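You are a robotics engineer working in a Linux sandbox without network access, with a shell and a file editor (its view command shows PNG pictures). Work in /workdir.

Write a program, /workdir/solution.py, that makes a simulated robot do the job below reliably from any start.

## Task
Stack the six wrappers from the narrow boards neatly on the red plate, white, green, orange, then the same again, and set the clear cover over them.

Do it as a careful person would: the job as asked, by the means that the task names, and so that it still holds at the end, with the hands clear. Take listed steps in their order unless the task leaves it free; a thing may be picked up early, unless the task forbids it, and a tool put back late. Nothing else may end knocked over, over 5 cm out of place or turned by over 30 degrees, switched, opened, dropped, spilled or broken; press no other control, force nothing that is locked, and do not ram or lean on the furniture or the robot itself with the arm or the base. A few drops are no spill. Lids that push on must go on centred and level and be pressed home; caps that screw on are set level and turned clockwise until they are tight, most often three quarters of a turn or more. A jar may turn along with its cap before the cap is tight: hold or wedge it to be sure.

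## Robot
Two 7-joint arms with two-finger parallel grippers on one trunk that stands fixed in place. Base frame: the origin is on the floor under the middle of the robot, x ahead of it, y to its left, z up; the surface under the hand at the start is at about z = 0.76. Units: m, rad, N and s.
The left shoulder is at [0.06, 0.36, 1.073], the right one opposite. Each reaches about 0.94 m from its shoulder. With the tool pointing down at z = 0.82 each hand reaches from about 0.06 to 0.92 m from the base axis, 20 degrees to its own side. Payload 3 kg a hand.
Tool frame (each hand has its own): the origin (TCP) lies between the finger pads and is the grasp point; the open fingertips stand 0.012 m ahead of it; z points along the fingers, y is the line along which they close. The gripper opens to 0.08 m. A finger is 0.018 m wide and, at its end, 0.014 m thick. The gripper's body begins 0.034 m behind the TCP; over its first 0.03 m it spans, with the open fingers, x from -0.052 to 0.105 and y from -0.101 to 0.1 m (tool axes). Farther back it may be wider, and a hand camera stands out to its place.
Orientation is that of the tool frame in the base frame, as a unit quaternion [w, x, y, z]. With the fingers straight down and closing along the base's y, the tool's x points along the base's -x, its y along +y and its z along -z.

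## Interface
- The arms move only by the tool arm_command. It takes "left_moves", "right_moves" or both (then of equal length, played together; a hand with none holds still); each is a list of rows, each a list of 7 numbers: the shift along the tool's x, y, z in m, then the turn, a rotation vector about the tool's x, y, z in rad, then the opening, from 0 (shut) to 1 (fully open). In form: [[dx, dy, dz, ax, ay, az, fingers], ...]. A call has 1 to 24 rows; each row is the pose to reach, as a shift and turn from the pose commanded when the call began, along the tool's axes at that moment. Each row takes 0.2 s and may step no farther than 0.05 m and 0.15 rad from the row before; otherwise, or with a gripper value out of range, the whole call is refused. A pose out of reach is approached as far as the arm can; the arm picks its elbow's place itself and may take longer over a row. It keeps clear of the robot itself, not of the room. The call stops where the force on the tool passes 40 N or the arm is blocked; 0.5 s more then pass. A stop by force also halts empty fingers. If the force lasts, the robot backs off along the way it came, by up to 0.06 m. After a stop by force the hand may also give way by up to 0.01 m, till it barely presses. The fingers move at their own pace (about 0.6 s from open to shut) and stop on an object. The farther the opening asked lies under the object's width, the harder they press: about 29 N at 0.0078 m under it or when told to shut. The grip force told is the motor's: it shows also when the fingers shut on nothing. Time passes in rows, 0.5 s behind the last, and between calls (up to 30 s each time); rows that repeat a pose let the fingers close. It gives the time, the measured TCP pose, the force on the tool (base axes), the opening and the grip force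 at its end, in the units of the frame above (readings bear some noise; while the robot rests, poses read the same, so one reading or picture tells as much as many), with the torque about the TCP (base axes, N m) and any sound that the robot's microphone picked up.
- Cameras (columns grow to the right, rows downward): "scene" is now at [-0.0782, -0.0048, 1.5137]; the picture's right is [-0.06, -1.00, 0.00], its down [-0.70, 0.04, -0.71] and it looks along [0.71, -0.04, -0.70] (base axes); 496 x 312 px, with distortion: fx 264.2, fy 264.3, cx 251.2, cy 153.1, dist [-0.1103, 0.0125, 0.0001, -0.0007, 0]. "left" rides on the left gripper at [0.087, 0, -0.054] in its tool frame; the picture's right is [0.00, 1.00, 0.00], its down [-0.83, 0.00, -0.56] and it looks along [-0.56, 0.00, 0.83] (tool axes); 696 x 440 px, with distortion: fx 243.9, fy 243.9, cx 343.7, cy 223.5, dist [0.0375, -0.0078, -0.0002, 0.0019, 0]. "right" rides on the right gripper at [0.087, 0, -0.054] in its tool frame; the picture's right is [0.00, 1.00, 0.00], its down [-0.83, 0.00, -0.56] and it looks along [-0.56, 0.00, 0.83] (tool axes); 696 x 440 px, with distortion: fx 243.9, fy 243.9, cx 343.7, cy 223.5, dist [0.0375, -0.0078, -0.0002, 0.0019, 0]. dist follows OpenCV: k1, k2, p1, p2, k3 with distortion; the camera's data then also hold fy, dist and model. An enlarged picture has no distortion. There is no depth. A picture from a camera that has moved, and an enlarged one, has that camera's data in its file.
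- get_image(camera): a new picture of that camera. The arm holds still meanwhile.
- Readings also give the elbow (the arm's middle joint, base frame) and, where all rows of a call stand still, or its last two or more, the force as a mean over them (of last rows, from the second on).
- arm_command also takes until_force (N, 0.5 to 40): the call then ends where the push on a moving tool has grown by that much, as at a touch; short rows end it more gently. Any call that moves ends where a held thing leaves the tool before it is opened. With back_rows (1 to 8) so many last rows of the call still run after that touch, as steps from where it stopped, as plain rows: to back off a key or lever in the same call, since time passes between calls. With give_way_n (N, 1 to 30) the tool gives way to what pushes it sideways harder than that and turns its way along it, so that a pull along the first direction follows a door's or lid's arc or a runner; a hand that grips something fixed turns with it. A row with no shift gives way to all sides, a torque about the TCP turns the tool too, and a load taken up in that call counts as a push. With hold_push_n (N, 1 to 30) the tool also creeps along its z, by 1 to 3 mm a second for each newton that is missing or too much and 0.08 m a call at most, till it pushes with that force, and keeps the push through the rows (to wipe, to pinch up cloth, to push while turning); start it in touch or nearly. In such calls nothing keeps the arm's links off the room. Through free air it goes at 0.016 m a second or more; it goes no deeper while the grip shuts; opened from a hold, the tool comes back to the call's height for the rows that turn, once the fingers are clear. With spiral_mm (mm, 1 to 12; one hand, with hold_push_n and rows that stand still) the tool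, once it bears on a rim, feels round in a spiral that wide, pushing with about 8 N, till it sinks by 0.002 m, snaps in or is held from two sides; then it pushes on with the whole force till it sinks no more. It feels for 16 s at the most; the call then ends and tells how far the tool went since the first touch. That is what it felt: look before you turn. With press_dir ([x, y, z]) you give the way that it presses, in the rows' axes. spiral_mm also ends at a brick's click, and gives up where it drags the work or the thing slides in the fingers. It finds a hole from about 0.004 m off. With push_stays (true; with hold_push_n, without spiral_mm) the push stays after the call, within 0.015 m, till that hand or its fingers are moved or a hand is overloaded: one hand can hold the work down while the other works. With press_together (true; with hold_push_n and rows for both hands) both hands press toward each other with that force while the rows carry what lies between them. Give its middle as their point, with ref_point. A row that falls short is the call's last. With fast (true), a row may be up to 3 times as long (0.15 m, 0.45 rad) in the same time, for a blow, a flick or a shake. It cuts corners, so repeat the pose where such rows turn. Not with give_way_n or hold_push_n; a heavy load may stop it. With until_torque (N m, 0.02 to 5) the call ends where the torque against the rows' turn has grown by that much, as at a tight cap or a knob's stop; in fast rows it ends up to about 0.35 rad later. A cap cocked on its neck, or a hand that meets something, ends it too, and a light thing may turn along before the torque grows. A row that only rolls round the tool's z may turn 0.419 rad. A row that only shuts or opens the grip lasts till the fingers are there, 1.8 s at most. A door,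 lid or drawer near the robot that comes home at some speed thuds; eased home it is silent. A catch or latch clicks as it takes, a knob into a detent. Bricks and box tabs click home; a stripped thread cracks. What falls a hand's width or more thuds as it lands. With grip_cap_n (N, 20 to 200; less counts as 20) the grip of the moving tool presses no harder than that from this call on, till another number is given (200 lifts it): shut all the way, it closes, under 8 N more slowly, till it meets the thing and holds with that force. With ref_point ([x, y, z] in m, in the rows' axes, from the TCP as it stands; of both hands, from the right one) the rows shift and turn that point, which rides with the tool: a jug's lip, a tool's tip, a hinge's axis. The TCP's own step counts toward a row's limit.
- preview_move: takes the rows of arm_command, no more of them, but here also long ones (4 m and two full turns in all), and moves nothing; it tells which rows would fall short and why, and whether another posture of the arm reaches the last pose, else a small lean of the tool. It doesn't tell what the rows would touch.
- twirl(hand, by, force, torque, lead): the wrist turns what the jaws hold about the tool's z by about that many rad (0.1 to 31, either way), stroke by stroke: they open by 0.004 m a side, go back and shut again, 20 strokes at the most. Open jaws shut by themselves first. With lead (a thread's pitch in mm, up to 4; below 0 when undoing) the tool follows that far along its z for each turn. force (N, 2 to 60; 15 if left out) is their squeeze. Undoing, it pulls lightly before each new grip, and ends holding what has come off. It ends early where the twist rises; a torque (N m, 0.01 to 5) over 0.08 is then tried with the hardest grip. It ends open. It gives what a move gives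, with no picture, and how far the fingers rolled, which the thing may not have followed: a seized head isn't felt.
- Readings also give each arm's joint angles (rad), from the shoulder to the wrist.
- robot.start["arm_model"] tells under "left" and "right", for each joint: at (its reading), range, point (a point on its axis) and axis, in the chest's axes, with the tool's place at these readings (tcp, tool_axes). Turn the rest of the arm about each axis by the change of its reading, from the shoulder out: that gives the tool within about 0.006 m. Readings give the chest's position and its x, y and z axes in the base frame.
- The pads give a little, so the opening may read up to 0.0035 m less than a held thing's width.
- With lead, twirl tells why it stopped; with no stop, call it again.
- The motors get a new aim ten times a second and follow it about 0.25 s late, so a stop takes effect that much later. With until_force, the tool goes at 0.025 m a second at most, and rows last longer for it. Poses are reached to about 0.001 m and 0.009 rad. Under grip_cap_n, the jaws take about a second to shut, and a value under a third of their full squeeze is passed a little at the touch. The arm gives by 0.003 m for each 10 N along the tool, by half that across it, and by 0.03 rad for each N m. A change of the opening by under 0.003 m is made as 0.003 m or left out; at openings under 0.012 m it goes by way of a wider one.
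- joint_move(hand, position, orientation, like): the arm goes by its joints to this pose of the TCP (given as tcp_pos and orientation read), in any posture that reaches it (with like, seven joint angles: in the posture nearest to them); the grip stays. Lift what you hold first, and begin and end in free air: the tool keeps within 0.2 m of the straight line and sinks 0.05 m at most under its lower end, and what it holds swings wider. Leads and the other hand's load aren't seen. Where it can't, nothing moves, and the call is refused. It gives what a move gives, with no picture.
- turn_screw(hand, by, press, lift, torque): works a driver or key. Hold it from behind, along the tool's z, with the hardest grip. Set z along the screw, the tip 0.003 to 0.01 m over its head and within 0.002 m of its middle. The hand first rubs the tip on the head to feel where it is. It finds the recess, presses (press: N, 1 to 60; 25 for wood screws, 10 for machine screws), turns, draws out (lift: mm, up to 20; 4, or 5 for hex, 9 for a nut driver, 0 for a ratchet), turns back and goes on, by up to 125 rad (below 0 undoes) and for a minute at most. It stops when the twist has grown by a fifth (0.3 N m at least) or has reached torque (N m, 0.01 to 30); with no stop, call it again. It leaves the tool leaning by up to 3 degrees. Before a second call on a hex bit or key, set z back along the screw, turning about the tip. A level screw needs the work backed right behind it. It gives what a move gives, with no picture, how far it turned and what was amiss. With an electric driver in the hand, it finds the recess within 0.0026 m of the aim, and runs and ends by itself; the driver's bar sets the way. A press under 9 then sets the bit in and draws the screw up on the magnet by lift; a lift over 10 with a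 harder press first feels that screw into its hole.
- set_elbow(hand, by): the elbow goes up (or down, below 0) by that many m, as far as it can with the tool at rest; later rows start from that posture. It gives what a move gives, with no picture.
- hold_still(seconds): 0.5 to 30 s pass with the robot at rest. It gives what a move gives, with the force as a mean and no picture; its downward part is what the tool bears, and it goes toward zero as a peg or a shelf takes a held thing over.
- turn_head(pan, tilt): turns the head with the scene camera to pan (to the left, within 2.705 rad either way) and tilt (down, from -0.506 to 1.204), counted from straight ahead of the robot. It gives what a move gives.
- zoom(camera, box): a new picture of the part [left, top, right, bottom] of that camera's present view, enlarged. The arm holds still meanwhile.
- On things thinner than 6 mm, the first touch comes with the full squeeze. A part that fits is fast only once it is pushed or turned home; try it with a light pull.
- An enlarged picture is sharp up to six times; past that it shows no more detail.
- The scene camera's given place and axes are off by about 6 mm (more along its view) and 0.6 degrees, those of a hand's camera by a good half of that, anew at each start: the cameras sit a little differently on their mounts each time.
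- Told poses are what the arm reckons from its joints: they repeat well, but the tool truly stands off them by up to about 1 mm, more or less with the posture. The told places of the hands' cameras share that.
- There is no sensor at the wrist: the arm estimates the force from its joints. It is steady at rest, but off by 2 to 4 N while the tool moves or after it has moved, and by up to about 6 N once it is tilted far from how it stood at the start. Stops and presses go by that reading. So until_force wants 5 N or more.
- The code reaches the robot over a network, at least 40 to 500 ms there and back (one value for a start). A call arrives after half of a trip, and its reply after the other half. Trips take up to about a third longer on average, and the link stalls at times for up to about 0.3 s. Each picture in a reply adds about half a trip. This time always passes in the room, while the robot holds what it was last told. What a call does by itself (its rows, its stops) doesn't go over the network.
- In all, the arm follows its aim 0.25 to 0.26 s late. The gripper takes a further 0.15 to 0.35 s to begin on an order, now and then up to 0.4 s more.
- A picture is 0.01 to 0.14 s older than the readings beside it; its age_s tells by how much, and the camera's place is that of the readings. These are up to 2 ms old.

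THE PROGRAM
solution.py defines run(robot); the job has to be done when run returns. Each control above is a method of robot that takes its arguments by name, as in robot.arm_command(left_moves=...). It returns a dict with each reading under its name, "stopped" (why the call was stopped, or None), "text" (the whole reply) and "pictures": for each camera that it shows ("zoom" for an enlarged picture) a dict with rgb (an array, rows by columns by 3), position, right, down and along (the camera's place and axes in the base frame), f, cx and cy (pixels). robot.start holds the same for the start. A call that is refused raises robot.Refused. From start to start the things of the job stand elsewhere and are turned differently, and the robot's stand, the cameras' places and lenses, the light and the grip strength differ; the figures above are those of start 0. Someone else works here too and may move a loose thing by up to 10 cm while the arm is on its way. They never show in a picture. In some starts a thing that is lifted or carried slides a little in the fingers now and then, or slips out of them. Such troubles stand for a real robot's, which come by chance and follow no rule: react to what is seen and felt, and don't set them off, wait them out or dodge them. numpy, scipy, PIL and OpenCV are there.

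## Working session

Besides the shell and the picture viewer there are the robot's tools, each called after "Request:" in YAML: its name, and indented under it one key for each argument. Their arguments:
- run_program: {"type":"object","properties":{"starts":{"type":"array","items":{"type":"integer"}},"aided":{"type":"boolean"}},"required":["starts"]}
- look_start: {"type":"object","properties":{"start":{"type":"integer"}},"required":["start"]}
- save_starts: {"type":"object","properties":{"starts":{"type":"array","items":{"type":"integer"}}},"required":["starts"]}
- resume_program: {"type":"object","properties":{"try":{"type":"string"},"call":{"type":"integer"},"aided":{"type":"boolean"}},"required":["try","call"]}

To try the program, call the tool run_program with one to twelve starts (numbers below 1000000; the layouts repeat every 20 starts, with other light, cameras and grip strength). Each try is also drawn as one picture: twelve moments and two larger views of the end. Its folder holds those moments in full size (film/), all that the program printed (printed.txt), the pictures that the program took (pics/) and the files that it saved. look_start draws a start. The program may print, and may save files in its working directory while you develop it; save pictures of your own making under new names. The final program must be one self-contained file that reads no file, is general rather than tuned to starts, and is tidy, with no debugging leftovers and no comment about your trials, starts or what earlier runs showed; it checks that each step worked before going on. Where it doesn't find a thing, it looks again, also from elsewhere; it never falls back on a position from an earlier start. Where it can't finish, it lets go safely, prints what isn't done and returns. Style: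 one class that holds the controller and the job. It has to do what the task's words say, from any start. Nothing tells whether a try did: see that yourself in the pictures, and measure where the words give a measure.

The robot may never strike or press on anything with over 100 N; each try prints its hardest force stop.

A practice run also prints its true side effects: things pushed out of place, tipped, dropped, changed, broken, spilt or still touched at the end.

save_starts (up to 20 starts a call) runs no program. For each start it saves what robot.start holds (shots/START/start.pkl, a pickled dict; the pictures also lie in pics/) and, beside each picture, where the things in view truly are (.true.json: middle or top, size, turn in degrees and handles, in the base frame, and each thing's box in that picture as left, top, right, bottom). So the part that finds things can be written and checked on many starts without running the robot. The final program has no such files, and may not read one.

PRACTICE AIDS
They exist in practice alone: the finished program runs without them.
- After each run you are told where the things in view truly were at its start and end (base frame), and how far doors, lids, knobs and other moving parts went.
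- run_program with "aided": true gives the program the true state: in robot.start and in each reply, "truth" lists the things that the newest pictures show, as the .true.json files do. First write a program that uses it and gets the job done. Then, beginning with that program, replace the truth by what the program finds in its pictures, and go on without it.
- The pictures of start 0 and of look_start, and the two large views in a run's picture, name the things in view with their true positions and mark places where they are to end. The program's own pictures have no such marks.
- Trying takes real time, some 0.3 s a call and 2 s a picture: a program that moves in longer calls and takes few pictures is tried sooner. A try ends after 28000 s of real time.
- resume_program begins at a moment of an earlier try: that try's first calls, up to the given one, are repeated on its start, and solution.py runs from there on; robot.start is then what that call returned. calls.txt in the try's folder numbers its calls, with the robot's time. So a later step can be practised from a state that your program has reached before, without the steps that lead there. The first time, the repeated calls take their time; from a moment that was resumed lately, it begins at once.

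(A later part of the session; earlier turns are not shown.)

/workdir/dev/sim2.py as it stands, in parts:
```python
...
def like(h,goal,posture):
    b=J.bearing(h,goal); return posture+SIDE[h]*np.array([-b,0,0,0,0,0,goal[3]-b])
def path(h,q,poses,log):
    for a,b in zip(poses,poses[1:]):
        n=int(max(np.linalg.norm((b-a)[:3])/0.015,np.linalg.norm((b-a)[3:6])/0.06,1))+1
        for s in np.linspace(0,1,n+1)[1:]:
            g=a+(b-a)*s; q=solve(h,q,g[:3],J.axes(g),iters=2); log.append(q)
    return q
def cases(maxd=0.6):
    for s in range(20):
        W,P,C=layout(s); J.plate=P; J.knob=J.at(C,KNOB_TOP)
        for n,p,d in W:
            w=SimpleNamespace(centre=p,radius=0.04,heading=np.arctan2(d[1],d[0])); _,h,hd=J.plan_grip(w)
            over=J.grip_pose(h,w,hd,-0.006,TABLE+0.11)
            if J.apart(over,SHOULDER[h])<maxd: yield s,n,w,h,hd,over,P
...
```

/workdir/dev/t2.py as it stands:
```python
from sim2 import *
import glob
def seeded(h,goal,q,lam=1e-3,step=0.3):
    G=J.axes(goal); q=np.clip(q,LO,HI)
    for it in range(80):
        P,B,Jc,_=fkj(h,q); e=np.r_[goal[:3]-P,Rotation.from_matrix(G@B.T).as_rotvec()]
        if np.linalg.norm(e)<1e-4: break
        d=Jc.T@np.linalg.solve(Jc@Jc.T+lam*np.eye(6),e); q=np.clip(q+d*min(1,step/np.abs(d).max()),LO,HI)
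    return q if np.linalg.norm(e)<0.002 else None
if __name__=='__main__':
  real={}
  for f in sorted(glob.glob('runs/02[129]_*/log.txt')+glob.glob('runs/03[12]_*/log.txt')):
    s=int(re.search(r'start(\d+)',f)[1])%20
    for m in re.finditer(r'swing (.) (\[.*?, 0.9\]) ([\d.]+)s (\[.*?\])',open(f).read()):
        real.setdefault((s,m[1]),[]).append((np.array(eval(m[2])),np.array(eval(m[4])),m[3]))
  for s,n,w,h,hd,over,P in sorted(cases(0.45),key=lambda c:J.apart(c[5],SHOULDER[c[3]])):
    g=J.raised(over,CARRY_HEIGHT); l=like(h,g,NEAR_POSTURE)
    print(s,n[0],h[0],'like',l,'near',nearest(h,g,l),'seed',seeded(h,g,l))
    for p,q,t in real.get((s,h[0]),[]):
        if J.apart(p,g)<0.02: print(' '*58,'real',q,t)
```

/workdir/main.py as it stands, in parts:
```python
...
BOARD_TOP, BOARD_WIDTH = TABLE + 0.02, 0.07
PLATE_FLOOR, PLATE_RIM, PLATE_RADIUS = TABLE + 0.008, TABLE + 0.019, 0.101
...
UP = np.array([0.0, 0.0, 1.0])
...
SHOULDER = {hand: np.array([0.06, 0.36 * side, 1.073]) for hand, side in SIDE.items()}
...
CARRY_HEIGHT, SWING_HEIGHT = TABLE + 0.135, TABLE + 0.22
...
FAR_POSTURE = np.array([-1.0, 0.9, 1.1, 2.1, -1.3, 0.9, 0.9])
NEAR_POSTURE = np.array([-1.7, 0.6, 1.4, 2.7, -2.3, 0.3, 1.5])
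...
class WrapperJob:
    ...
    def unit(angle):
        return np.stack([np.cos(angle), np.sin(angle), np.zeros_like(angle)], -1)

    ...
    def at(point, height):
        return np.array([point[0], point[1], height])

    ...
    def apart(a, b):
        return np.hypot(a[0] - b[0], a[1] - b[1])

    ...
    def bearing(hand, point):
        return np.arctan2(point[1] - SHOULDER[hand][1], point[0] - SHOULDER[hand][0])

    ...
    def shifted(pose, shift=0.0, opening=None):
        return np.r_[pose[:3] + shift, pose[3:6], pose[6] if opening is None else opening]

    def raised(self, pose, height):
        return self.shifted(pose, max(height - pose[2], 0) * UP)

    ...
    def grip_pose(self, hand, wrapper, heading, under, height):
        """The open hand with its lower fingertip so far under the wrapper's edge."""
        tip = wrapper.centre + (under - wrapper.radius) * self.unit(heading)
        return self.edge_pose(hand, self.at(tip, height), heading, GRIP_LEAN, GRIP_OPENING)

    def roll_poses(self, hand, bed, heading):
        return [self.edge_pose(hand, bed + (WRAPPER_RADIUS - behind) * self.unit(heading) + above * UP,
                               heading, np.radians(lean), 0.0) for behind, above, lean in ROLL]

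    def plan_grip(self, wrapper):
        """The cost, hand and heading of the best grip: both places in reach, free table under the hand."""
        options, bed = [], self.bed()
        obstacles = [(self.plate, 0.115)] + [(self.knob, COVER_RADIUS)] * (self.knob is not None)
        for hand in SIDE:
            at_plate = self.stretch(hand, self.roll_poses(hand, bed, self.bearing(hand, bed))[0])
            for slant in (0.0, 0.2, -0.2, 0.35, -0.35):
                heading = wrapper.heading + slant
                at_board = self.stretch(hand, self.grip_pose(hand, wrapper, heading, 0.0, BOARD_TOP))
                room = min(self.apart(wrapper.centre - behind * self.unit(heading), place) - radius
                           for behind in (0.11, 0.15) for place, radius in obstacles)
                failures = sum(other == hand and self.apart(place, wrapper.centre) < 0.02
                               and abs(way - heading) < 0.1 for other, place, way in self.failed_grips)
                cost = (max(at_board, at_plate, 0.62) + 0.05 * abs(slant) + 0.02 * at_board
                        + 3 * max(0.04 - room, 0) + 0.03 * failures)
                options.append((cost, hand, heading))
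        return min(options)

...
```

```bash
cd /workdir && cp main.py dev/main_v4.py && python - <<'EOF'
s=open('main.py').read()
s=s.replace('''        """The cost, hand and heading of the best grip: both places in reach, free table under the hand."""''',
'''        """The cost, hand and heading of the best grip: in reach, not cramped, free table under the hand."""''')
s=s.replace('''                cost = (max(at_board, at_plate, 0.62) + 0.05 * abs(slant) + 0.02 * at_board
                        + 3 * max(0.04 - room, 0) + 0.03 * failures)''',
'''                cost = (max(at_board, at_plate, 0.62) + 0.05 * abs(slant) + 0.4 * max(0.42 - at_board, 0)
                        + 0.02 * at_board + 3 * max(0.04 - room, 0) + 0.03 * failures)''')
open('main.py','w').write(s)
EOF
cat > dev/t4.py <<'EOF'
from t2 import *
import main
def hover2(h,over,NP,FP=FAR_POSTURE,thr=0.45):
    near=max(0.54-J.apart(over,SHOULDER[h]),0)*J.unit(J.bearing(h,over))
    if J.apart(over,SHOULDER[h])<thr:
        g=J.raised(over,CARRY_HEIGHT); q=seeded(h,g,like(h,g,NP)); pre=[g,over]
    else:
        g=J.raised(J.shifted(over,near),SWING_HEIGHT); q=seeded(h,g,like(h,g,FP)); pre=[g,J.raised(over,SWING_HEIGHT),over]
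    return q,pre
def whole(c,NP,FP=FAR_POSTURE,thr=0.45):
    s,n,w,h,hd,over,P=c
    q,pre=hover2(h,over,NP,FP,thr); L=[]
    if q is None: return None
    q=qh=path(h,q,pre,L); grip=J.grip_pose(h,w,hd,0.002,BOARD_TOP); e=J.unit(hd)
    q=qg=path(h,q,[over,grip],L)
    way=[J.shifted(grip,a*e+b*UP) for a,b in ((0,0),(0.006,0.025),(0.02,0.06),(0.025,0.115))]
    q=ql=path(h,q,way,L); bed=J.at(P,PLATE_FLOOR); h2=J.bearing(h,bed); roll=J.roll_poses(h,bed,h2); o2=J.shifted(J.raised(roll[0],CARRY_HEIGHT),-0.02*J.unit(h2))
    q=path(h,q,[way[-1],o2,roll[0],roll[-1]],L); L=np.array(L)
    return qh,ql,q,L
if __name__=='__main__':
  for c in sorted(cases(2),key=lambda c:J.apart(c[5],SHOULDER[c[3]])):
    s,n,w,h,hd,over,P=c; r=whole(c,NEAR_POSTURE)
    if r is None: print(s,n,h,'no ik'); continue
    qh,ql,q,L=r; m=np.minimum(L-LO,HI-L)
    print('%2d %s %s d%.2f y%5.2f sl%5.2f'%(s,n[0],h[0],J.apart(over,SHOULDER[h]),over[1],hd-w.heading),qh,'min q2 %.2f margin %.2f j%d'%(L[:,1].min(),m.min(),m.min(0).argmin()+1),q)
EOF
cd dev && python t4.py
```

```text
14 o r d0.37 y-0.38 sl 0.00 [-2.08  0.53  1.62  2.82 -2.18  0.25 -0.08] min q2 0.40 margin 0.21 j4 [-0.91  0.74  1.04  2.56 -2.05  0.48 -0.11]
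 4 o r d0.38 y-0.41 sl 0.00 [-2.06  0.52  1.59  2.78 -2.14  0.28 -0.02] min q2 0.39 margin 0.25 j4 [-0.95  0.77  1.03  2.51 -2.    0.49 -0.16]
14 g r d0.39 y-0.49 sl 0.00 [-2.14  0.53  1.37  2.71 -2.06  0.09 -0.47] min q2 0.39 margin 0.32 j4 [-0.98  0.81  1.09  2.57 -2.04  0.55 -0.16]
 4 g r d0.40 y-0.51 sl 0.00 [-2.17  0.55  1.37  2.69 -2.06  0.13 -0.4 ] min q2 0.43 margin 0.35 j4 [-1.    0.83  1.07  2.52 -2.    0.55 -0.19]
10 g r d0.41 y-0.46 sl 0.00 [-2.03  0.52  1.49  2.71 -2.09  0.3  -0.03] min q2 0.41 margin 0.33 j4 [-0.86  0.8   1.04  2.5  -1.98  0.51 -0.19]
10 o r d0.42 y-0.36 sl 0.00 [-1.75  0.42  1.56  2.7  -1.99  0.39  0.23] min q2 0.31 margin 0.33 j4 [-0.83  0.77  1.02  2.49 -1.98  0.48 -0.17]
10 w r d0.43 y-0.56 sl 0.00 [-2.16  0.55  1.32  2.63 -2.02  0.16 -0.38] min q2 0.45 margin 0.35 j4 [-0.89  0.83  1.06  2.5  -1.99  0.54 -0.2 ]
 2 o r d0.44 y-0.53 sl 0.00 [-1.67  0.34  0.88  2.59 -1.64 -0.2  -0.91] min q2 0.30 margin 0.33 j6 [-1.05  0.91  1.01  2.28 -1.83  0.56 -0.35]
14 w r d0.44 y-0.59 sl 0.00 [-1.54  0.31  0.61  2.49 -1.87 -0.31 -0.69] min q2 0.04 margin 0.11 j6 [-0.08  0.47  0.64  2.73  0.67 -0.47 -2.23]
 4 w r d0.45 y-0.62 sl 0.00 [-2.3   0.78  1.28  2.62 -1.65  0.24 -1.11] min q2 0.72 margin 0.26 j1 [-1.08  0.95  1.14  2.54 -2.01  0.66 -0.26]
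17 o r d0.46 y-0.48 sl 0.00 [-1.94  0.84  1.28  2.6  -1.47  0.27 -1.4 ] min q2 0.72 margin 0.38 j4 [-1.03  0.92  1.05  2.35 -1.88  0.59 -0.33]
11 o r d0.47 y-0.49 sl 0.00 [-1.9   0.76  1.27  2.56 -1.75  0.25 -0.88] min q2 0.73 margin 0.39 j4 [-1.2   0.92  1.09  2.45 -1.96  0.61 -0.28]
11 g r d0.47 y-0.10 sl 0.00 [-0.88  0.4   1.36  2.58 -1.82  0.49  0.3 ] min q2 0.35 margin 0.40 j4 [-1.    0.7   0.91  2.42 -1.93  0.39 -0.15]
 2 g r d0.47 y-0.13 sl 0.00 [-0.94  0.41  1.35  2.57 -1.82  0.49  0.28] min q2 0.35 margin 0.42 j4 [-0.93  0.79  0.88  2.27 -1.78  0.42 -0.31]
 9 o r d0.48 y-0.40 sl 0.00 [-1.66  0.76  1.26  2.53 -1.76  0.26 -0.82] min q2 0.72 margin 0.41 j4 [-0.83  1.01  1.04  2.18 -1.78  0.63 -0.45]
16 o r d0.49 y-0.39 sl 0.00 [-1.6   0.75  1.25  2.51 -1.78  0.28 -0.75] min q2 0.70 margin 0.44 j4 [-0.84  0.97  1.05  2.29 -1.85  0.61 -0.38]
 0 g r d0.49 y-0.39 sl 0.00 [-1.52  0.59  1.28  2.5  -1.92  0.42 -0.06] min q2 0.48 margin 0.46 j4 [-0.66  1.03  1.01  2.07 -1.71  0.62 -0.51]
18 w r d0.50 y-0.48 sl 0.00 [-1.7   0.58  1.28  2.5  -1.91  0.42 -0.05] min q2 0.48 margin 0.47 j4 [-0.67  1.04  1.02  2.09 -1.73  0.63 -0.5 ]
 0 w r d0.50 y-0.49 sl 0.00 [-1.76  0.69  1.26  2.48 -1.9   0.35 -0.36] min q2 0.59 margin 0.47 j4 [-0.69  1.07  1.04  2.07 -1.73  0.66 -0.52]
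 7 o r d0.50 y-0.36 sl 0.00 [-1.45  0.6   1.27  2.49 -1.92  0.41 -0.09] min q2 0.49 margin 0.47 j4 [-0.85  0.89  1.03  2.35 -1.87  0.55 -0.31]
 7 g r d0.50 y-0.46 sl 0.00 [-1.69  0.7   1.25  2.47 -1.88  0.35 -0.4 ] min q2 0.61 margin 0.49 j4 [-0.89  0.94  1.06  2.35 -1.89  0.6  -0.33]
 2 g r d0.51 y-0.64 sl 0.00 [-2.14  0.92  1.25  2.47 -1.34  0.33 -1.57] min q2 0.73 margin 0.52 j1 [-1.08  0.95  1.04  2.29 -1.84  0.59 -0.37]
18 o l d0.51 y 0.28 sl 0.00 [-1.23  0.59  1.25  2.46 -1.88  0.45 -0.04] min q2 0.48 margin 0.51 j4 [-0.21  1.2   1.01  1.72 -1.57  0.71 -0.73]
 4 g l d0.51 y-0.00 sl 0.00 [-0.39  0.44  1.22  2.44 -1.57  0.75  0.47] min q2 0.33 margin 0.57 j4 [-0.01  1.11  0.96  1.8  -1.55  0.64 -0.68]
 0 o r d0.51 y-0.29 sl 0.00 [-1.19  0.53  1.24  2.46 -1.83  0.5   0.12] min q2 0.41 margin 0.52 j4 [-0.64  1.    0.97  2.07 -1.68  0.58 -0.5 ]
18 g r d0.52 y-0.38 sl 0.00 [-1.37  0.53  1.23  2.45 -1.82  0.51  0.13] min q2 0.42 margin 0.53 j4 [-0.64  1.01  1.    2.09 -1.71  0.6  -0.49]
11 w r d0.52 y 0.00 sl 0.00 [-0.45  0.48  1.22  2.43 -1.68  0.66  0.34] min q2 0.36 margin 0.57 j4 [-0.93  0.65  0.85  2.41 -1.93  0.34 -0.12]
11 g r d0.52 y-0.60 sl 0.00 [-1.97  0.89  1.22  2.43 -1.42  0.31 -1.38] min q2 0.72 margin 0.56 j4 [-1.18  0.89  1.08  2.45 -1.95  0.59 -0.26]
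 2 w r d0.52 y-0.03 sl 0.00 [-0.52  0.49  1.21  2.42 -1.68  0.66  0.33] min q2 0.37 margin 0.58 j4 [-0.88  0.75  0.83  2.27 -1.76  0.38 -0.29]
 1 g r d0.52 y-0.47 sl 0.00 [-1.59  0.66  1.22  2.42 -1.87  0.42 -0.2 ] min q2 0.54 margin 0.51 j4 [-1.01  0.84  1.08  2.52 -2.    0.55 -0.2 ]
 9 g r d0.53 y-0.50 sl 0.00 [-1.74  0.88  1.21  2.41 -1.45  0.3  -1.31] min q2 0.79 margin 0.58 j4 [-0.81  0.99  1.02  2.18 -1.77  0.6  -0.44]
 7 w r d0.53 y-0.57 sl 0.00 [-1.83  0.79  1.19  2.39 -1.69  0.3  -0.81] min q2 0.74 margin 0.57 j4 [-0.91  0.96  1.08  2.36 -1.9   0.63 -0.34]
17 g r d0.53 y-0.58 sl 0.00 [-1.93  1.    1.26  2.39 -1.22  0.41 -1.78] min q2 0.69 margin 0.62 j4 [-0.99  0.87  1.01  2.34 -1.86  0.54 -0.31]
 1 w r d0.53 y-0.57 sl 0.00 [-1.8   0.74  1.19  2.38 -1.8   0.35 -0.51] min q2 0.66 margin 0.48 j4 [-1.04  0.88  1.1   2.53 -2.    0.59 -0.23]
10 g r d0.53 y 0.04 sl 0.00 [-0.18  0.55  1.17  2.3  -1.43  1.    0.62] min q2 0.39 margin 0.55 j4 [-0.75  0.69  0.95  2.48 -1.98  0.4  -0.11]
16 g r d0.53 y-0.49 sl 0.00 [-1.69  0.87  1.2   2.39 -1.48  0.3  -1.24] min q2 0.77 margin 0.59 j4 [-0.83  0.95  1.04  2.29 -1.84  0.6  -0.37]
 1 o r d0.53 y-0.38 sl 0.20 [-1.38  0.68  1.2   2.38 -1.85  0.42 -0.24] min q2 0.57 margin 0.52 j4 [-1.    0.82  1.07  2.52 -2.    0.54 -0.19]
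 1 g r d0.54 y 0.00 sl 0.00 [-0.37  0.52  1.18  2.35 -1.55  0.84  0.47] min q2 0.38 margin 0.55 j4 [-0.84  0.66  0.93  2.49 -2.    0.38 -0.08]
14 g r d0.55 y 0.05 sl 0.00 [-0.26  0.55  1.17  2.33 -1.6   0.8   0.39] min q2 0.34 margin 0.50 j4 [-0.79  0.63  0.94  2.54 -2.06  0.37 -0.02]
 0 g l d0.55 y 0.10 sl 0.00 [-0.59  0.57  1.16  2.31 -1.58  0.84  0.42] min q2 0.41 margin 0.51 j2 [-0.17  1.21  0.99  1.65 -1.52  0.71 -0.77]
13 g r d0.55 y-0.08 sl 0.00 [-0.59  0.57  1.16  2.32 -1.63  0.78  0.35] min q2 0.42 margin 0.69 j4 [-0.9   0.83  0.87  2.19 -1.71  0.44 -0.38]
12 o r d0.55 y-0.38 sl 0.00 [-1.35  0.72  1.17  2.33 -1.81  0.43 -0.32] min q2 0.61 margin 0.65 j4 [-0.88  0.95  1.01  2.23 -1.79  0.58 -0.4 ]
18 o r d0.55 y-0.29 sl 0.00 [-1.04  0.59  1.16  2.33 -1.72  0.67  0.2 ] min q2 0.45 margin 0.67 j4 [-0.64  1.    0.99  2.09 -1.71  0.59 -0.49]
17 g r d0.56 y-0.03 sl 0.00 [-0.41  0.59  1.15  2.27 -1.55  0.9   0.46] min q2 0.43 margin 0.70 j4 [-0.87  0.76  0.89  2.33 -1.83  0.41 -0.25]
 3 w l d0.56 y 0.22 sl 0.00 [-1.03  0.75  1.16  2.3  -1.79  0.43 -0.38] min q2 0.65 margin 0.46 j2 [-0.17  1.26  1.01  1.58 -1.52  0.74 -0.81]
12 g r d0.57 y-0.49 sl 0.00 [-1.53  0.8   1.15  2.28 -1.72  0.37 -0.64] min q2 0.73 margin 0.69 j4 [-0.9   0.98  1.04  2.23 -1.81  0.61 -0.41]
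 3 g l d0.57 y 0.12 sl 0.00 [-0.79  0.7   1.15  2.29 -1.8   0.51 -0.15] min q2 0.58 margin 0.48 j2 [-0.16  1.24  0.99  1.58 -1.5   0.72 -0.81]
 5 g l d0.57 y 0.03 sl 0.00 [-0.49  0.62  1.14  2.28 -1.68  0.74  0.24] min q2 0.47 margin 0.51 j2 [-0.08  1.21  0.99  1.65 -1.52  0.7  -0.77]
16 g r d0.57 y 0.03 sl 0.00 [-0.36  0.63  1.14  2.28 -1.69  0.72  0.22] min q2 0.48 margin 0.73 j4 [-0.68  0.8   0.89  2.27 -1.78  0.43 -0.31]
18 g l d0.57 y 0.07 sl 0.00 [-0.59  0.64  1.14  2.27 -1.7   0.71  0.18] min q2 0.49 margin 0.55 j2 [-0.2   1.18  0.98  1.72 -1.54  0.68 -0.73]
13 o r d0.58 y-0.51 sl 0.00 [-1.59  0.89  1.15  2.26 -1.53  0.34 -1.06] min q2 0.82 margin 0.67 j2 [-1.02  0.95  1.    2.2  -1.77  0.57 -0.42]
15 o r d0.58 y-0.39 sl 0.00 [-1.3   0.77  1.15  2.26 -1.78  0.45 -0.37] min q2 0.66 margin 0.72 j4 [-0.86  0.96  1.01  2.21 -1.79  0.59 -0.41]
 2 w r d0.58 y-0.74 sl 0.00 [-2.11  1.07  1.24  2.23 -1.13  0.48 -1.89] min q2 0.70 margin 0.57 j2 [-1.05  0.9   1.    2.28 -1.82  0.55 -0.35]
 3 o l d0.58 y 0.32 sl 0.00 [-1.2   0.83  1.14  2.25 -1.68  0.38 -0.7 ] min q2 0.76 margin 0.45 j2 [-0.18  1.27  1.03  1.58 -1.53  0.75 -0.81]
 7 g r d0.58 y 0.03 sl 0.00 [-0.28  0.65  1.12  2.2  -1.57  0.91  0.4 ] min q2 0.49 margin 0.70 j4 [-0.74  0.77  0.91  2.34 -1.84  0.43 -0.25]
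 4 w r d0.58 y 0.10 sl 0.00 [-0.06  0.65  1.11  2.17 -1.52  0.98  0.47] min q2 0.38 margin 0.55 j4 [-0.81  0.65  0.91  2.49 -2.01  0.37 -0.06]
11 o r d0.58 y 0.10 sl 0.00 [-0.11  0.65  1.12  2.21 -1.6   0.86  0.34] min q2 0.36 margin 0.59 j4 [-0.91  0.64  0.83  2.41 -1.93  0.32 -0.11]
12 g r d0.58 y-0.00 sl 0.00 [-0.33  0.65  1.11  2.19 -1.56  0.93  0.41] min q2 0.50 margin 0.81 j4 [-0.77  0.83  0.89  2.22 -1.74  0.45 -0.36]
 9 w l d0.58 y 0.21 sl 0.00 [-1.    0.83  1.14  2.23 -1.7   0.4  -0.65] min q2 0.75 margin 0.43 j2 [-0.05  1.28  1.02  1.53 -1.51  0.75 -0.83]
 8 g r d0.59 y-0.47 sl 0.00 [-1.42  0.8   1.14  2.24 -1.75  0.44 -0.46] min q2 0.69 margin 0.59 j2 [-0.68  1.13  1.02  1.88 -1.64  0.68 -0.63]
 2 o r d0.59 y 0.08 sl 0.00 [-0.18  0.65  1.12  2.2  -1.61  0.86  0.33] min q2 0.50 margin 0.70 j4 [-0.86  0.74  0.82  2.27 -1.76  0.37 -0.29]
 8 o r d0.59 y-0.36 sl 0.00 [-1.2   0.75  1.13  2.24 -1.78  0.51 -0.23] min q2 0.62 margin 0.61 j2 [-0.66  1.11  1.    1.88 -1.62  0.66 -0.63]
 6 g r d0.59 y-0.51 sl 0.00 [-1.49  0.79  1.13  2.23 -1.76  0.46 -0.41] min q2 0.68 margin 0.69 j2 [-0.84  1.03  1.03  2.12 -1.75  0.63 -0.48]
15 g r d0.59 y-0.49 sl 0.00 [-1.48  0.84  1.13  2.22 -1.68  0.39 -0.68] min q2 0.76 margin 0.69 j2 [-0.88  0.99  1.04  2.21 -1.8   0.61 -0.42]
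11 w r d0.59 y-0.70 sl 0.00 [-1.98  1.05  1.22  2.21 -1.2   0.45 -1.74] min q2 0.70 margin 0.58 j4 [-1.17  0.87  1.06  2.45 -1.95  0.57 -0.25]
 5 g r d0.59 y-0.46 sl 0.00 [-1.37  0.78  1.13  2.22 -1.76  0.48 -0.36] min q2 0.67 margin 0.74 j2 [-0.82  0.98  1.04  2.24 -1.81  0.61 -0.4 ]
 9 w r d0.59 y-0.60 sl 0.00 [-1.76  1.04  1.21  2.2  -1.22  0.44 -1.69] min q2 0.79 margin 0.59 j2 [-0.79  0.96  1.    2.18 -1.76  0.58 -0.43]
 6 o r d0.59 y-0.41 sl 0.00 [-1.26  0.75  1.13  2.22 -1.77  0.54 -0.19] min q2 0.62 margin 0.72 j2 [-0.82  1.01  1.01  2.12 -1.73  0.61 -0.48]
16 w r d0.60 y-0.59 sl 0.00 [-1.72  1.03  1.2   2.2  -1.25  0.43 -1.63] min q2 0.78 margin 0.59 j2 [-0.82  0.94  1.03  2.28 -1.84  0.59 -0.37]
12 w r d0.60 y-0.59 sl 0.00 [-1.67  0.91  1.14  2.19 -1.53  0.37 -1.02] min q2 0.83 margin 0.65 j2 [-0.91  1.    1.05  2.23 -1.82  0.63 -0.41]
 5 w r d0.60 y-0.56 sl 0.00 [-1.56  0.85  1.13  2.19 -1.69  0.42 -0.63] min q2 0.76 margin 0.69 j2 [-0.84  1.    1.06  2.24 -1.82  0.64 -0.41]
 5 o r d0.60 y-0.35 sl 0.00 [-1.13  0.75  1.11  2.2  -1.76  0.56 -0.16] min q2 0.62 margin 0.78 j2 [-0.8   0.95  1.01  2.24 -1.8   0.58 -0.39]
 6 w r d0.60 y-0.62 sl 0.00 [-1.67  0.86  1.13  2.19 -1.66  0.41 -0.71] min q2 0.78 margin 0.67 j2 [-0.86  1.06  1.05  2.12 -1.76  0.66 -0.49]
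 8 w r d0.60 y-0.57 sl 0.00 [-1.59  0.88  1.13  2.18 -1.63  0.4  -0.79] min q2 0.80 margin 0.58 j2 [-0.69  1.15  1.03  1.89 -1.65  0.69 -0.63]
15 g r d0.60 y 0.03 sl 0.00 [-0.27  0.69  1.09  2.14 -1.59  0.9   0.33] min q2 0.54 margin 0.83 j4 [-0.74  0.83  0.88  2.2  -1.72  0.45 -0.38]
19 g r d0.61 y-0.52 sl 0.00 [-1.44  0.83  1.11  2.16 -1.71  0.46 -0.49] min q2 0.73 margin 0.56 j2 [-0.74  1.16  1.02  1.82 -1.61  0.69 -0.67]
19 o r d0.61 y-0.41 sl 0.00 [-1.22  0.79  1.11  2.16 -1.74  0.54 -0.27] min q2 0.67 margin 0.58 j2 [-0.72  1.14  1.    1.82 -1.59  0.67 -0.67]
17 w r d0.61 y-0.67 sl 0.00 [-1.86  1.14  1.25  2.11 -1.06  0.57 -2.04] min q2 0.66 margin 0.49 j2 [-0.96  0.84  0.98  2.34 -1.85  0.5  -0.29]
 9 o l d0.61 y 0.30 sl 0.00 [-1.13  0.93  1.13  2.14 -1.52  0.39 -1.01] min q2 0.87 margin 0.43 j2 [-0.05  1.29  1.03  1.53 -1.51  0.75 -0.83]
19 g r d0.61 y 0.03 sl 0.00 [-0.21  0.72  1.07  2.07 -1.53  1.    0.41] min q2 0.57 margin 0.68 j2 [-0.65  1.05  0.89  1.82 -1.5   0.57 -0.67]
 3 g r d0.62 y-0.43 sl 0.00 [-1.26  0.83  1.11  2.14 -1.72  0.49 -0.42] min q2 0.72 margin 0.63 j2 [-0.63  1.1   1.02  1.97 -1.67  0.66 -0.58]
 1 w r d0.62 y 0.10 sl 0.00 [-0.04  0.73  1.07  2.05 -1.51  1.02  0.43] min q2 0.40 margin 0.55 j4 [-0.83  0.66  0.92  2.49 -2.    0.37 -0.07]
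15 w r d0.62 y-0.60 sl 0.00 [-1.61  0.95  1.13  2.13 -1.51  0.4  -1.05] min q2 0.86 margin 0.63 j2 [-0.9   1.01  1.05  2.22 -1.81  0.63 -0.42]
14 w r d0.62 y 0.15 sl 0.00 [ 0.07  0.73  1.07  2.06 -1.55  0.98  0.37] min q2 0.33 margin 0.50 j4 [-0.77  0.62  0.93  2.54 -2.06  0.35 -0.  ]
 3 o r d0.62 y-0.32 sl 0.00 [-1.03  0.8   1.09  2.12 -1.73  0.58 -0.23] min q2 0.67 margin 0.65 j2 [-0.61  1.08  1.    1.97 -1.66  0.64 -0.57]
13 w r d0.62 y 0.02 sl 0.00 [-0.26  0.73  1.07  2.06 -1.57  0.95  0.33] min q2 0.59 margin 0.82 j2 [-0.89  0.82  0.86  2.19 -1.7   0.43 -0.38]
 3 w r d0.62 y-0.53 sl 0.00 [-1.44  0.89  1.11  2.11 -1.64  0.44 -0.69] min q2 0.80 margin 0.61 j2 [-0.64  1.12  1.04  1.97 -1.69  0.68 -0.58]
19 w r d0.63 y-0.62 sl 0.00 [-1.61  0.91  1.11  2.11 -1.6   0.43 -0.8 ] min q2 0.83 margin 0.55 j2 [-0.75  1.18  1.03  1.82 -1.62  0.7  -0.67]
 6 g r d0.63 y-0.01 sl 0.00 [-0.35  0.74  1.07  2.07 -1.61  0.88  0.25] min q2 0.60 margin 0.81 j2 [-0.73  0.91  0.9   2.11 -1.67  0.5  -0.46]
13 g r d0.63 y-0.61 sl 0.00 [-1.66  1.04  1.17  2.1  -1.32  0.44 -1.45] min q2 0.83 margin 0.57 j2 [-1.02  0.96  1.    2.2  -1.77  0.58 -0.42]
10 w r d0.63 y 0.15 sl 0.00 [ 0.14  0.77  1.04  1.95 -1.43  1.16  0.56] min q2 0.43 margin 0.56 j4 [-0.73  0.68  0.93  2.48 -1.98  0.39 -0.1 ]
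16 w r d0.63 y 0.13 sl 0.00 [-0.04  0.75  1.07  2.06 -1.61  0.87  0.23] min q2 0.59 margin 0.77 j4 [-0.66  0.77  0.86  2.27 -1.77  0.41 -0.3 ]
17 w r d0.64 y 0.07 sl 0.00 [-0.09  0.77  1.04  1.96 -1.5   1.06  0.41] min q2 0.55 margin 0.71 j4 [-0.85  0.74  0.87  2.32 -1.82  0.39 -0.25]
 7 w r d0.66 y 0.13 sl 0.00 [ 0.04  0.81  1.01  1.89 -1.52  1.05  0.35] min q2 0.56 margin 0.70 j4 [-0.71  0.75  0.89  2.33 -1.83  0.4  -0.24]
12 w r d0.67 y 0.10 sl 0.00 [-0.01  0.82  1.01  1.87 -1.51  1.07  0.36] min q2 0.64 margin 0.75 j2 [-0.74  0.81  0.87  2.22 -1.73  0.43 -0.36]
 4 o r d0.67 y 0.20 sl 0.00 [ 0.25  0.83  1.    1.83 -1.48  1.11  0.4 ] min q2 0.35 margin 0.55 j4 [-0.77  0.62  0.87  2.48 -2.01  0.33 -0.04]
15 w r d0.68 y 0.14 sl 0.00 [ 0.04  0.84  1.    1.84 -1.53  1.03  0.28] min q2 0.65 margin 0.73 j2 [-0.71  0.81  0.85  2.2  -1.71  0.42 -0.37]
 5 w r d0.68 y 0.14 sl 0.00 [ 0.04  0.85  1.    1.83 -1.53  1.03  0.27] min q2 0.65 margin 0.72 j2 [-0.67  0.81  0.88  2.22 -1.74  0.43 -0.35]
13 w r d0.69 y-0.72 sl 0.00 [-1.66  1.18  1.19  1.86 -1.15  0.56 -1.77] min q2 0.81 margin 0.43 j2 [-1.    0.93  0.98  2.2  -1.76  0.55 -0.41]
 6 w r d0.70 y 0.09 sl 0.00 [-0.05  0.88  0.99  1.78 -1.54  1.01  0.21] min q2 0.74 margin 0.69 j2 [-0.71  0.88  0.88  2.11 -1.65  0.47 -0.45]
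19 w r d0.70 y 0.14 sl 0.00 [ 0.1   0.89  0.97  1.71 -1.48  1.12  0.34] min q2 0.77 margin 0.68 j2 [-0.63  1.03  0.87  1.82 -1.48  0.55 -0.67]
 9 g r d0.70 y 0.11 sl 0.00 [ 0.12  0.91  0.95  1.63 -1.41  1.24  0.47] min q2 0.71 margin 0.67 j2 [-0.69  0.86  0.89  2.17 -1.7   0.46 -0.41]
16 o r d0.70 y 0.24 sl 0.00 [ 0.26  0.88  0.99  1.77 -1.55  1.    0.19] min q2 0.56 margin 0.69 j2 [-0.62  0.74  0.82  2.27 -1.76  0.37 -0.29]
13 o r d0.70 y 0.12 sl 0.00 [ 0.05  0.89  0.97  1.73 -1.51  1.07  0.27] min q2 0.62 margin 0.68 j2 [-0.85  0.79  0.82  2.19 -1.68  0.39 -0.37]
14 o r d0.70 y 0.26 sl 0.00 [ 0.38  0.9   0.97  1.71 -1.5   1.1   0.3 ] min q2 0.29 margin 0.51 j4 [-0.71  0.58  0.88  2.53 -2.08  0.31  0.04]
 1 o r d0.71 y 0.21 sl 0.00 [ 0.28  0.9   0.96  1.68 -1.47  1.14  0.35] min q2 0.35 margin 0.56 j4 [-0.78  0.62  0.88  2.48 -2.01  0.34 -0.04]
 0 w r d0.72 y 0.20 sl 0.00 [ 0.11  0.92  0.99  1.74 -1.59  0.89  0.01] min q2 0.77 margin 0.65 j2 [-0.55  0.9   0.87  2.07 -1.61  0.48 -0.49]
10 o r d0.72 y 0.25 sl 0.00 [ 0.44  0.96  0.92  1.51 -1.41  1.27  0.43] min q2 0.38 margin 0.57 j4 [-0.68  0.64  0.88  2.47 -1.99  0.35 -0.07]
17 o r d0.73 y 0.18 sl 0.00 [ 0.23  0.96  0.93  1.56 -1.46  1.17  0.31] min q2 0.50 margin 0.62 j2 [-0.8   0.71  0.82  2.32 -1.81  0.35 -0.23]
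18 w r d0.73 y 0.17 sl 0.00 [ 0.16  0.95  0.95  1.63 -1.52  1.05  0.18] min q2 0.77 margin 0.63 j2 [-0.54  0.9   0.88  2.09 -1.64  0.49 -0.47]
12 o r d0.75 y 0.20 sl 0.20 [ 0.21  0.98  0.94  1.56 -1.52  1.04  0.12] min q2 0.61 margin 0.59 j2 [-0.7   0.78  0.83  2.22 -1.71  0.39 -0.35]
 7 o r d0.75 y 0.24 sl 0.00 [ 0.36  1.    0.92  1.48 -1.47  1.16  0.25] min q2 0.51 margin 0.58 j2 [-0.66  0.71  0.84  2.33 -1.82  0.36 -0.22]
 8 g r d0.76 y 0.06 sl 0.00 [-0.22  1.05  1.01  1.63 -1.57  0.69 -0.51] min q2 0.93 margin 0.52 j2 [-0.6   1.04  0.91  1.88 -1.55  0.58 -0.63]
15 o r d0.76 y 0.23 sl 0.20 [ 0.26  1.    0.94  1.54 -1.53  1.    0.05] min q2 0.62 margin 0.58 j2 [-0.68  0.78  0.82  2.2  -1.69  0.39 -0.36]
 5 o r d0.76 y 0.23 sl 0.20 [ 0.26  1.01  0.94  1.52 -1.53  1.    0.04] min q2 0.62 margin 0.57 j2 [-0.63  0.78  0.84  2.22 -1.72  0.4  -0.34]
 6 o r d0.77 y 0.18 sl 0.35 [ 0.11  1.03  0.96  1.53 -1.56  0.88 -0.16] min q2 0.72 margin 0.54 j2 [-0.68  0.86  0.85  2.11 -1.64  0.45 -0.45]
 0 o r d0.78 y 0.29 sl 0.20 [ 0.33  1.05  0.95  1.49 -1.55  0.87 -0.21] min q2 0.75 margin 0.52 j2 [-0.52  0.88  0.84  2.07 -1.6   0.45 -0.49]
19 o r d0.78 y 0.22 sl 0.35 [ 0.25  1.05  0.93  1.44 -1.52  0.99 -0.04] min q2 0.87 margin 0.52 j2 [-0.61  1.02  0.84  1.82 -1.45  0.53 -0.67]
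 8 w r d0.78 y 0.16 sl 0.00 [ 0.01  1.08  0.98  1.51 -1.55  0.77 -0.42] min q2 0.91 margin 0.49 j2 [-0.59  1.02  0.89  1.88 -1.53  0.55 -0.63]
 8 o r d0.82 y 0.25 sl 0.00 [ 0.26  1.16  0.95  1.29 -1.51  0.86 -0.39] min q2 0.88 margin 0.41 j2 [-0.56  1.    0.86  1.89 -1.5   0.53 -0.63]
```

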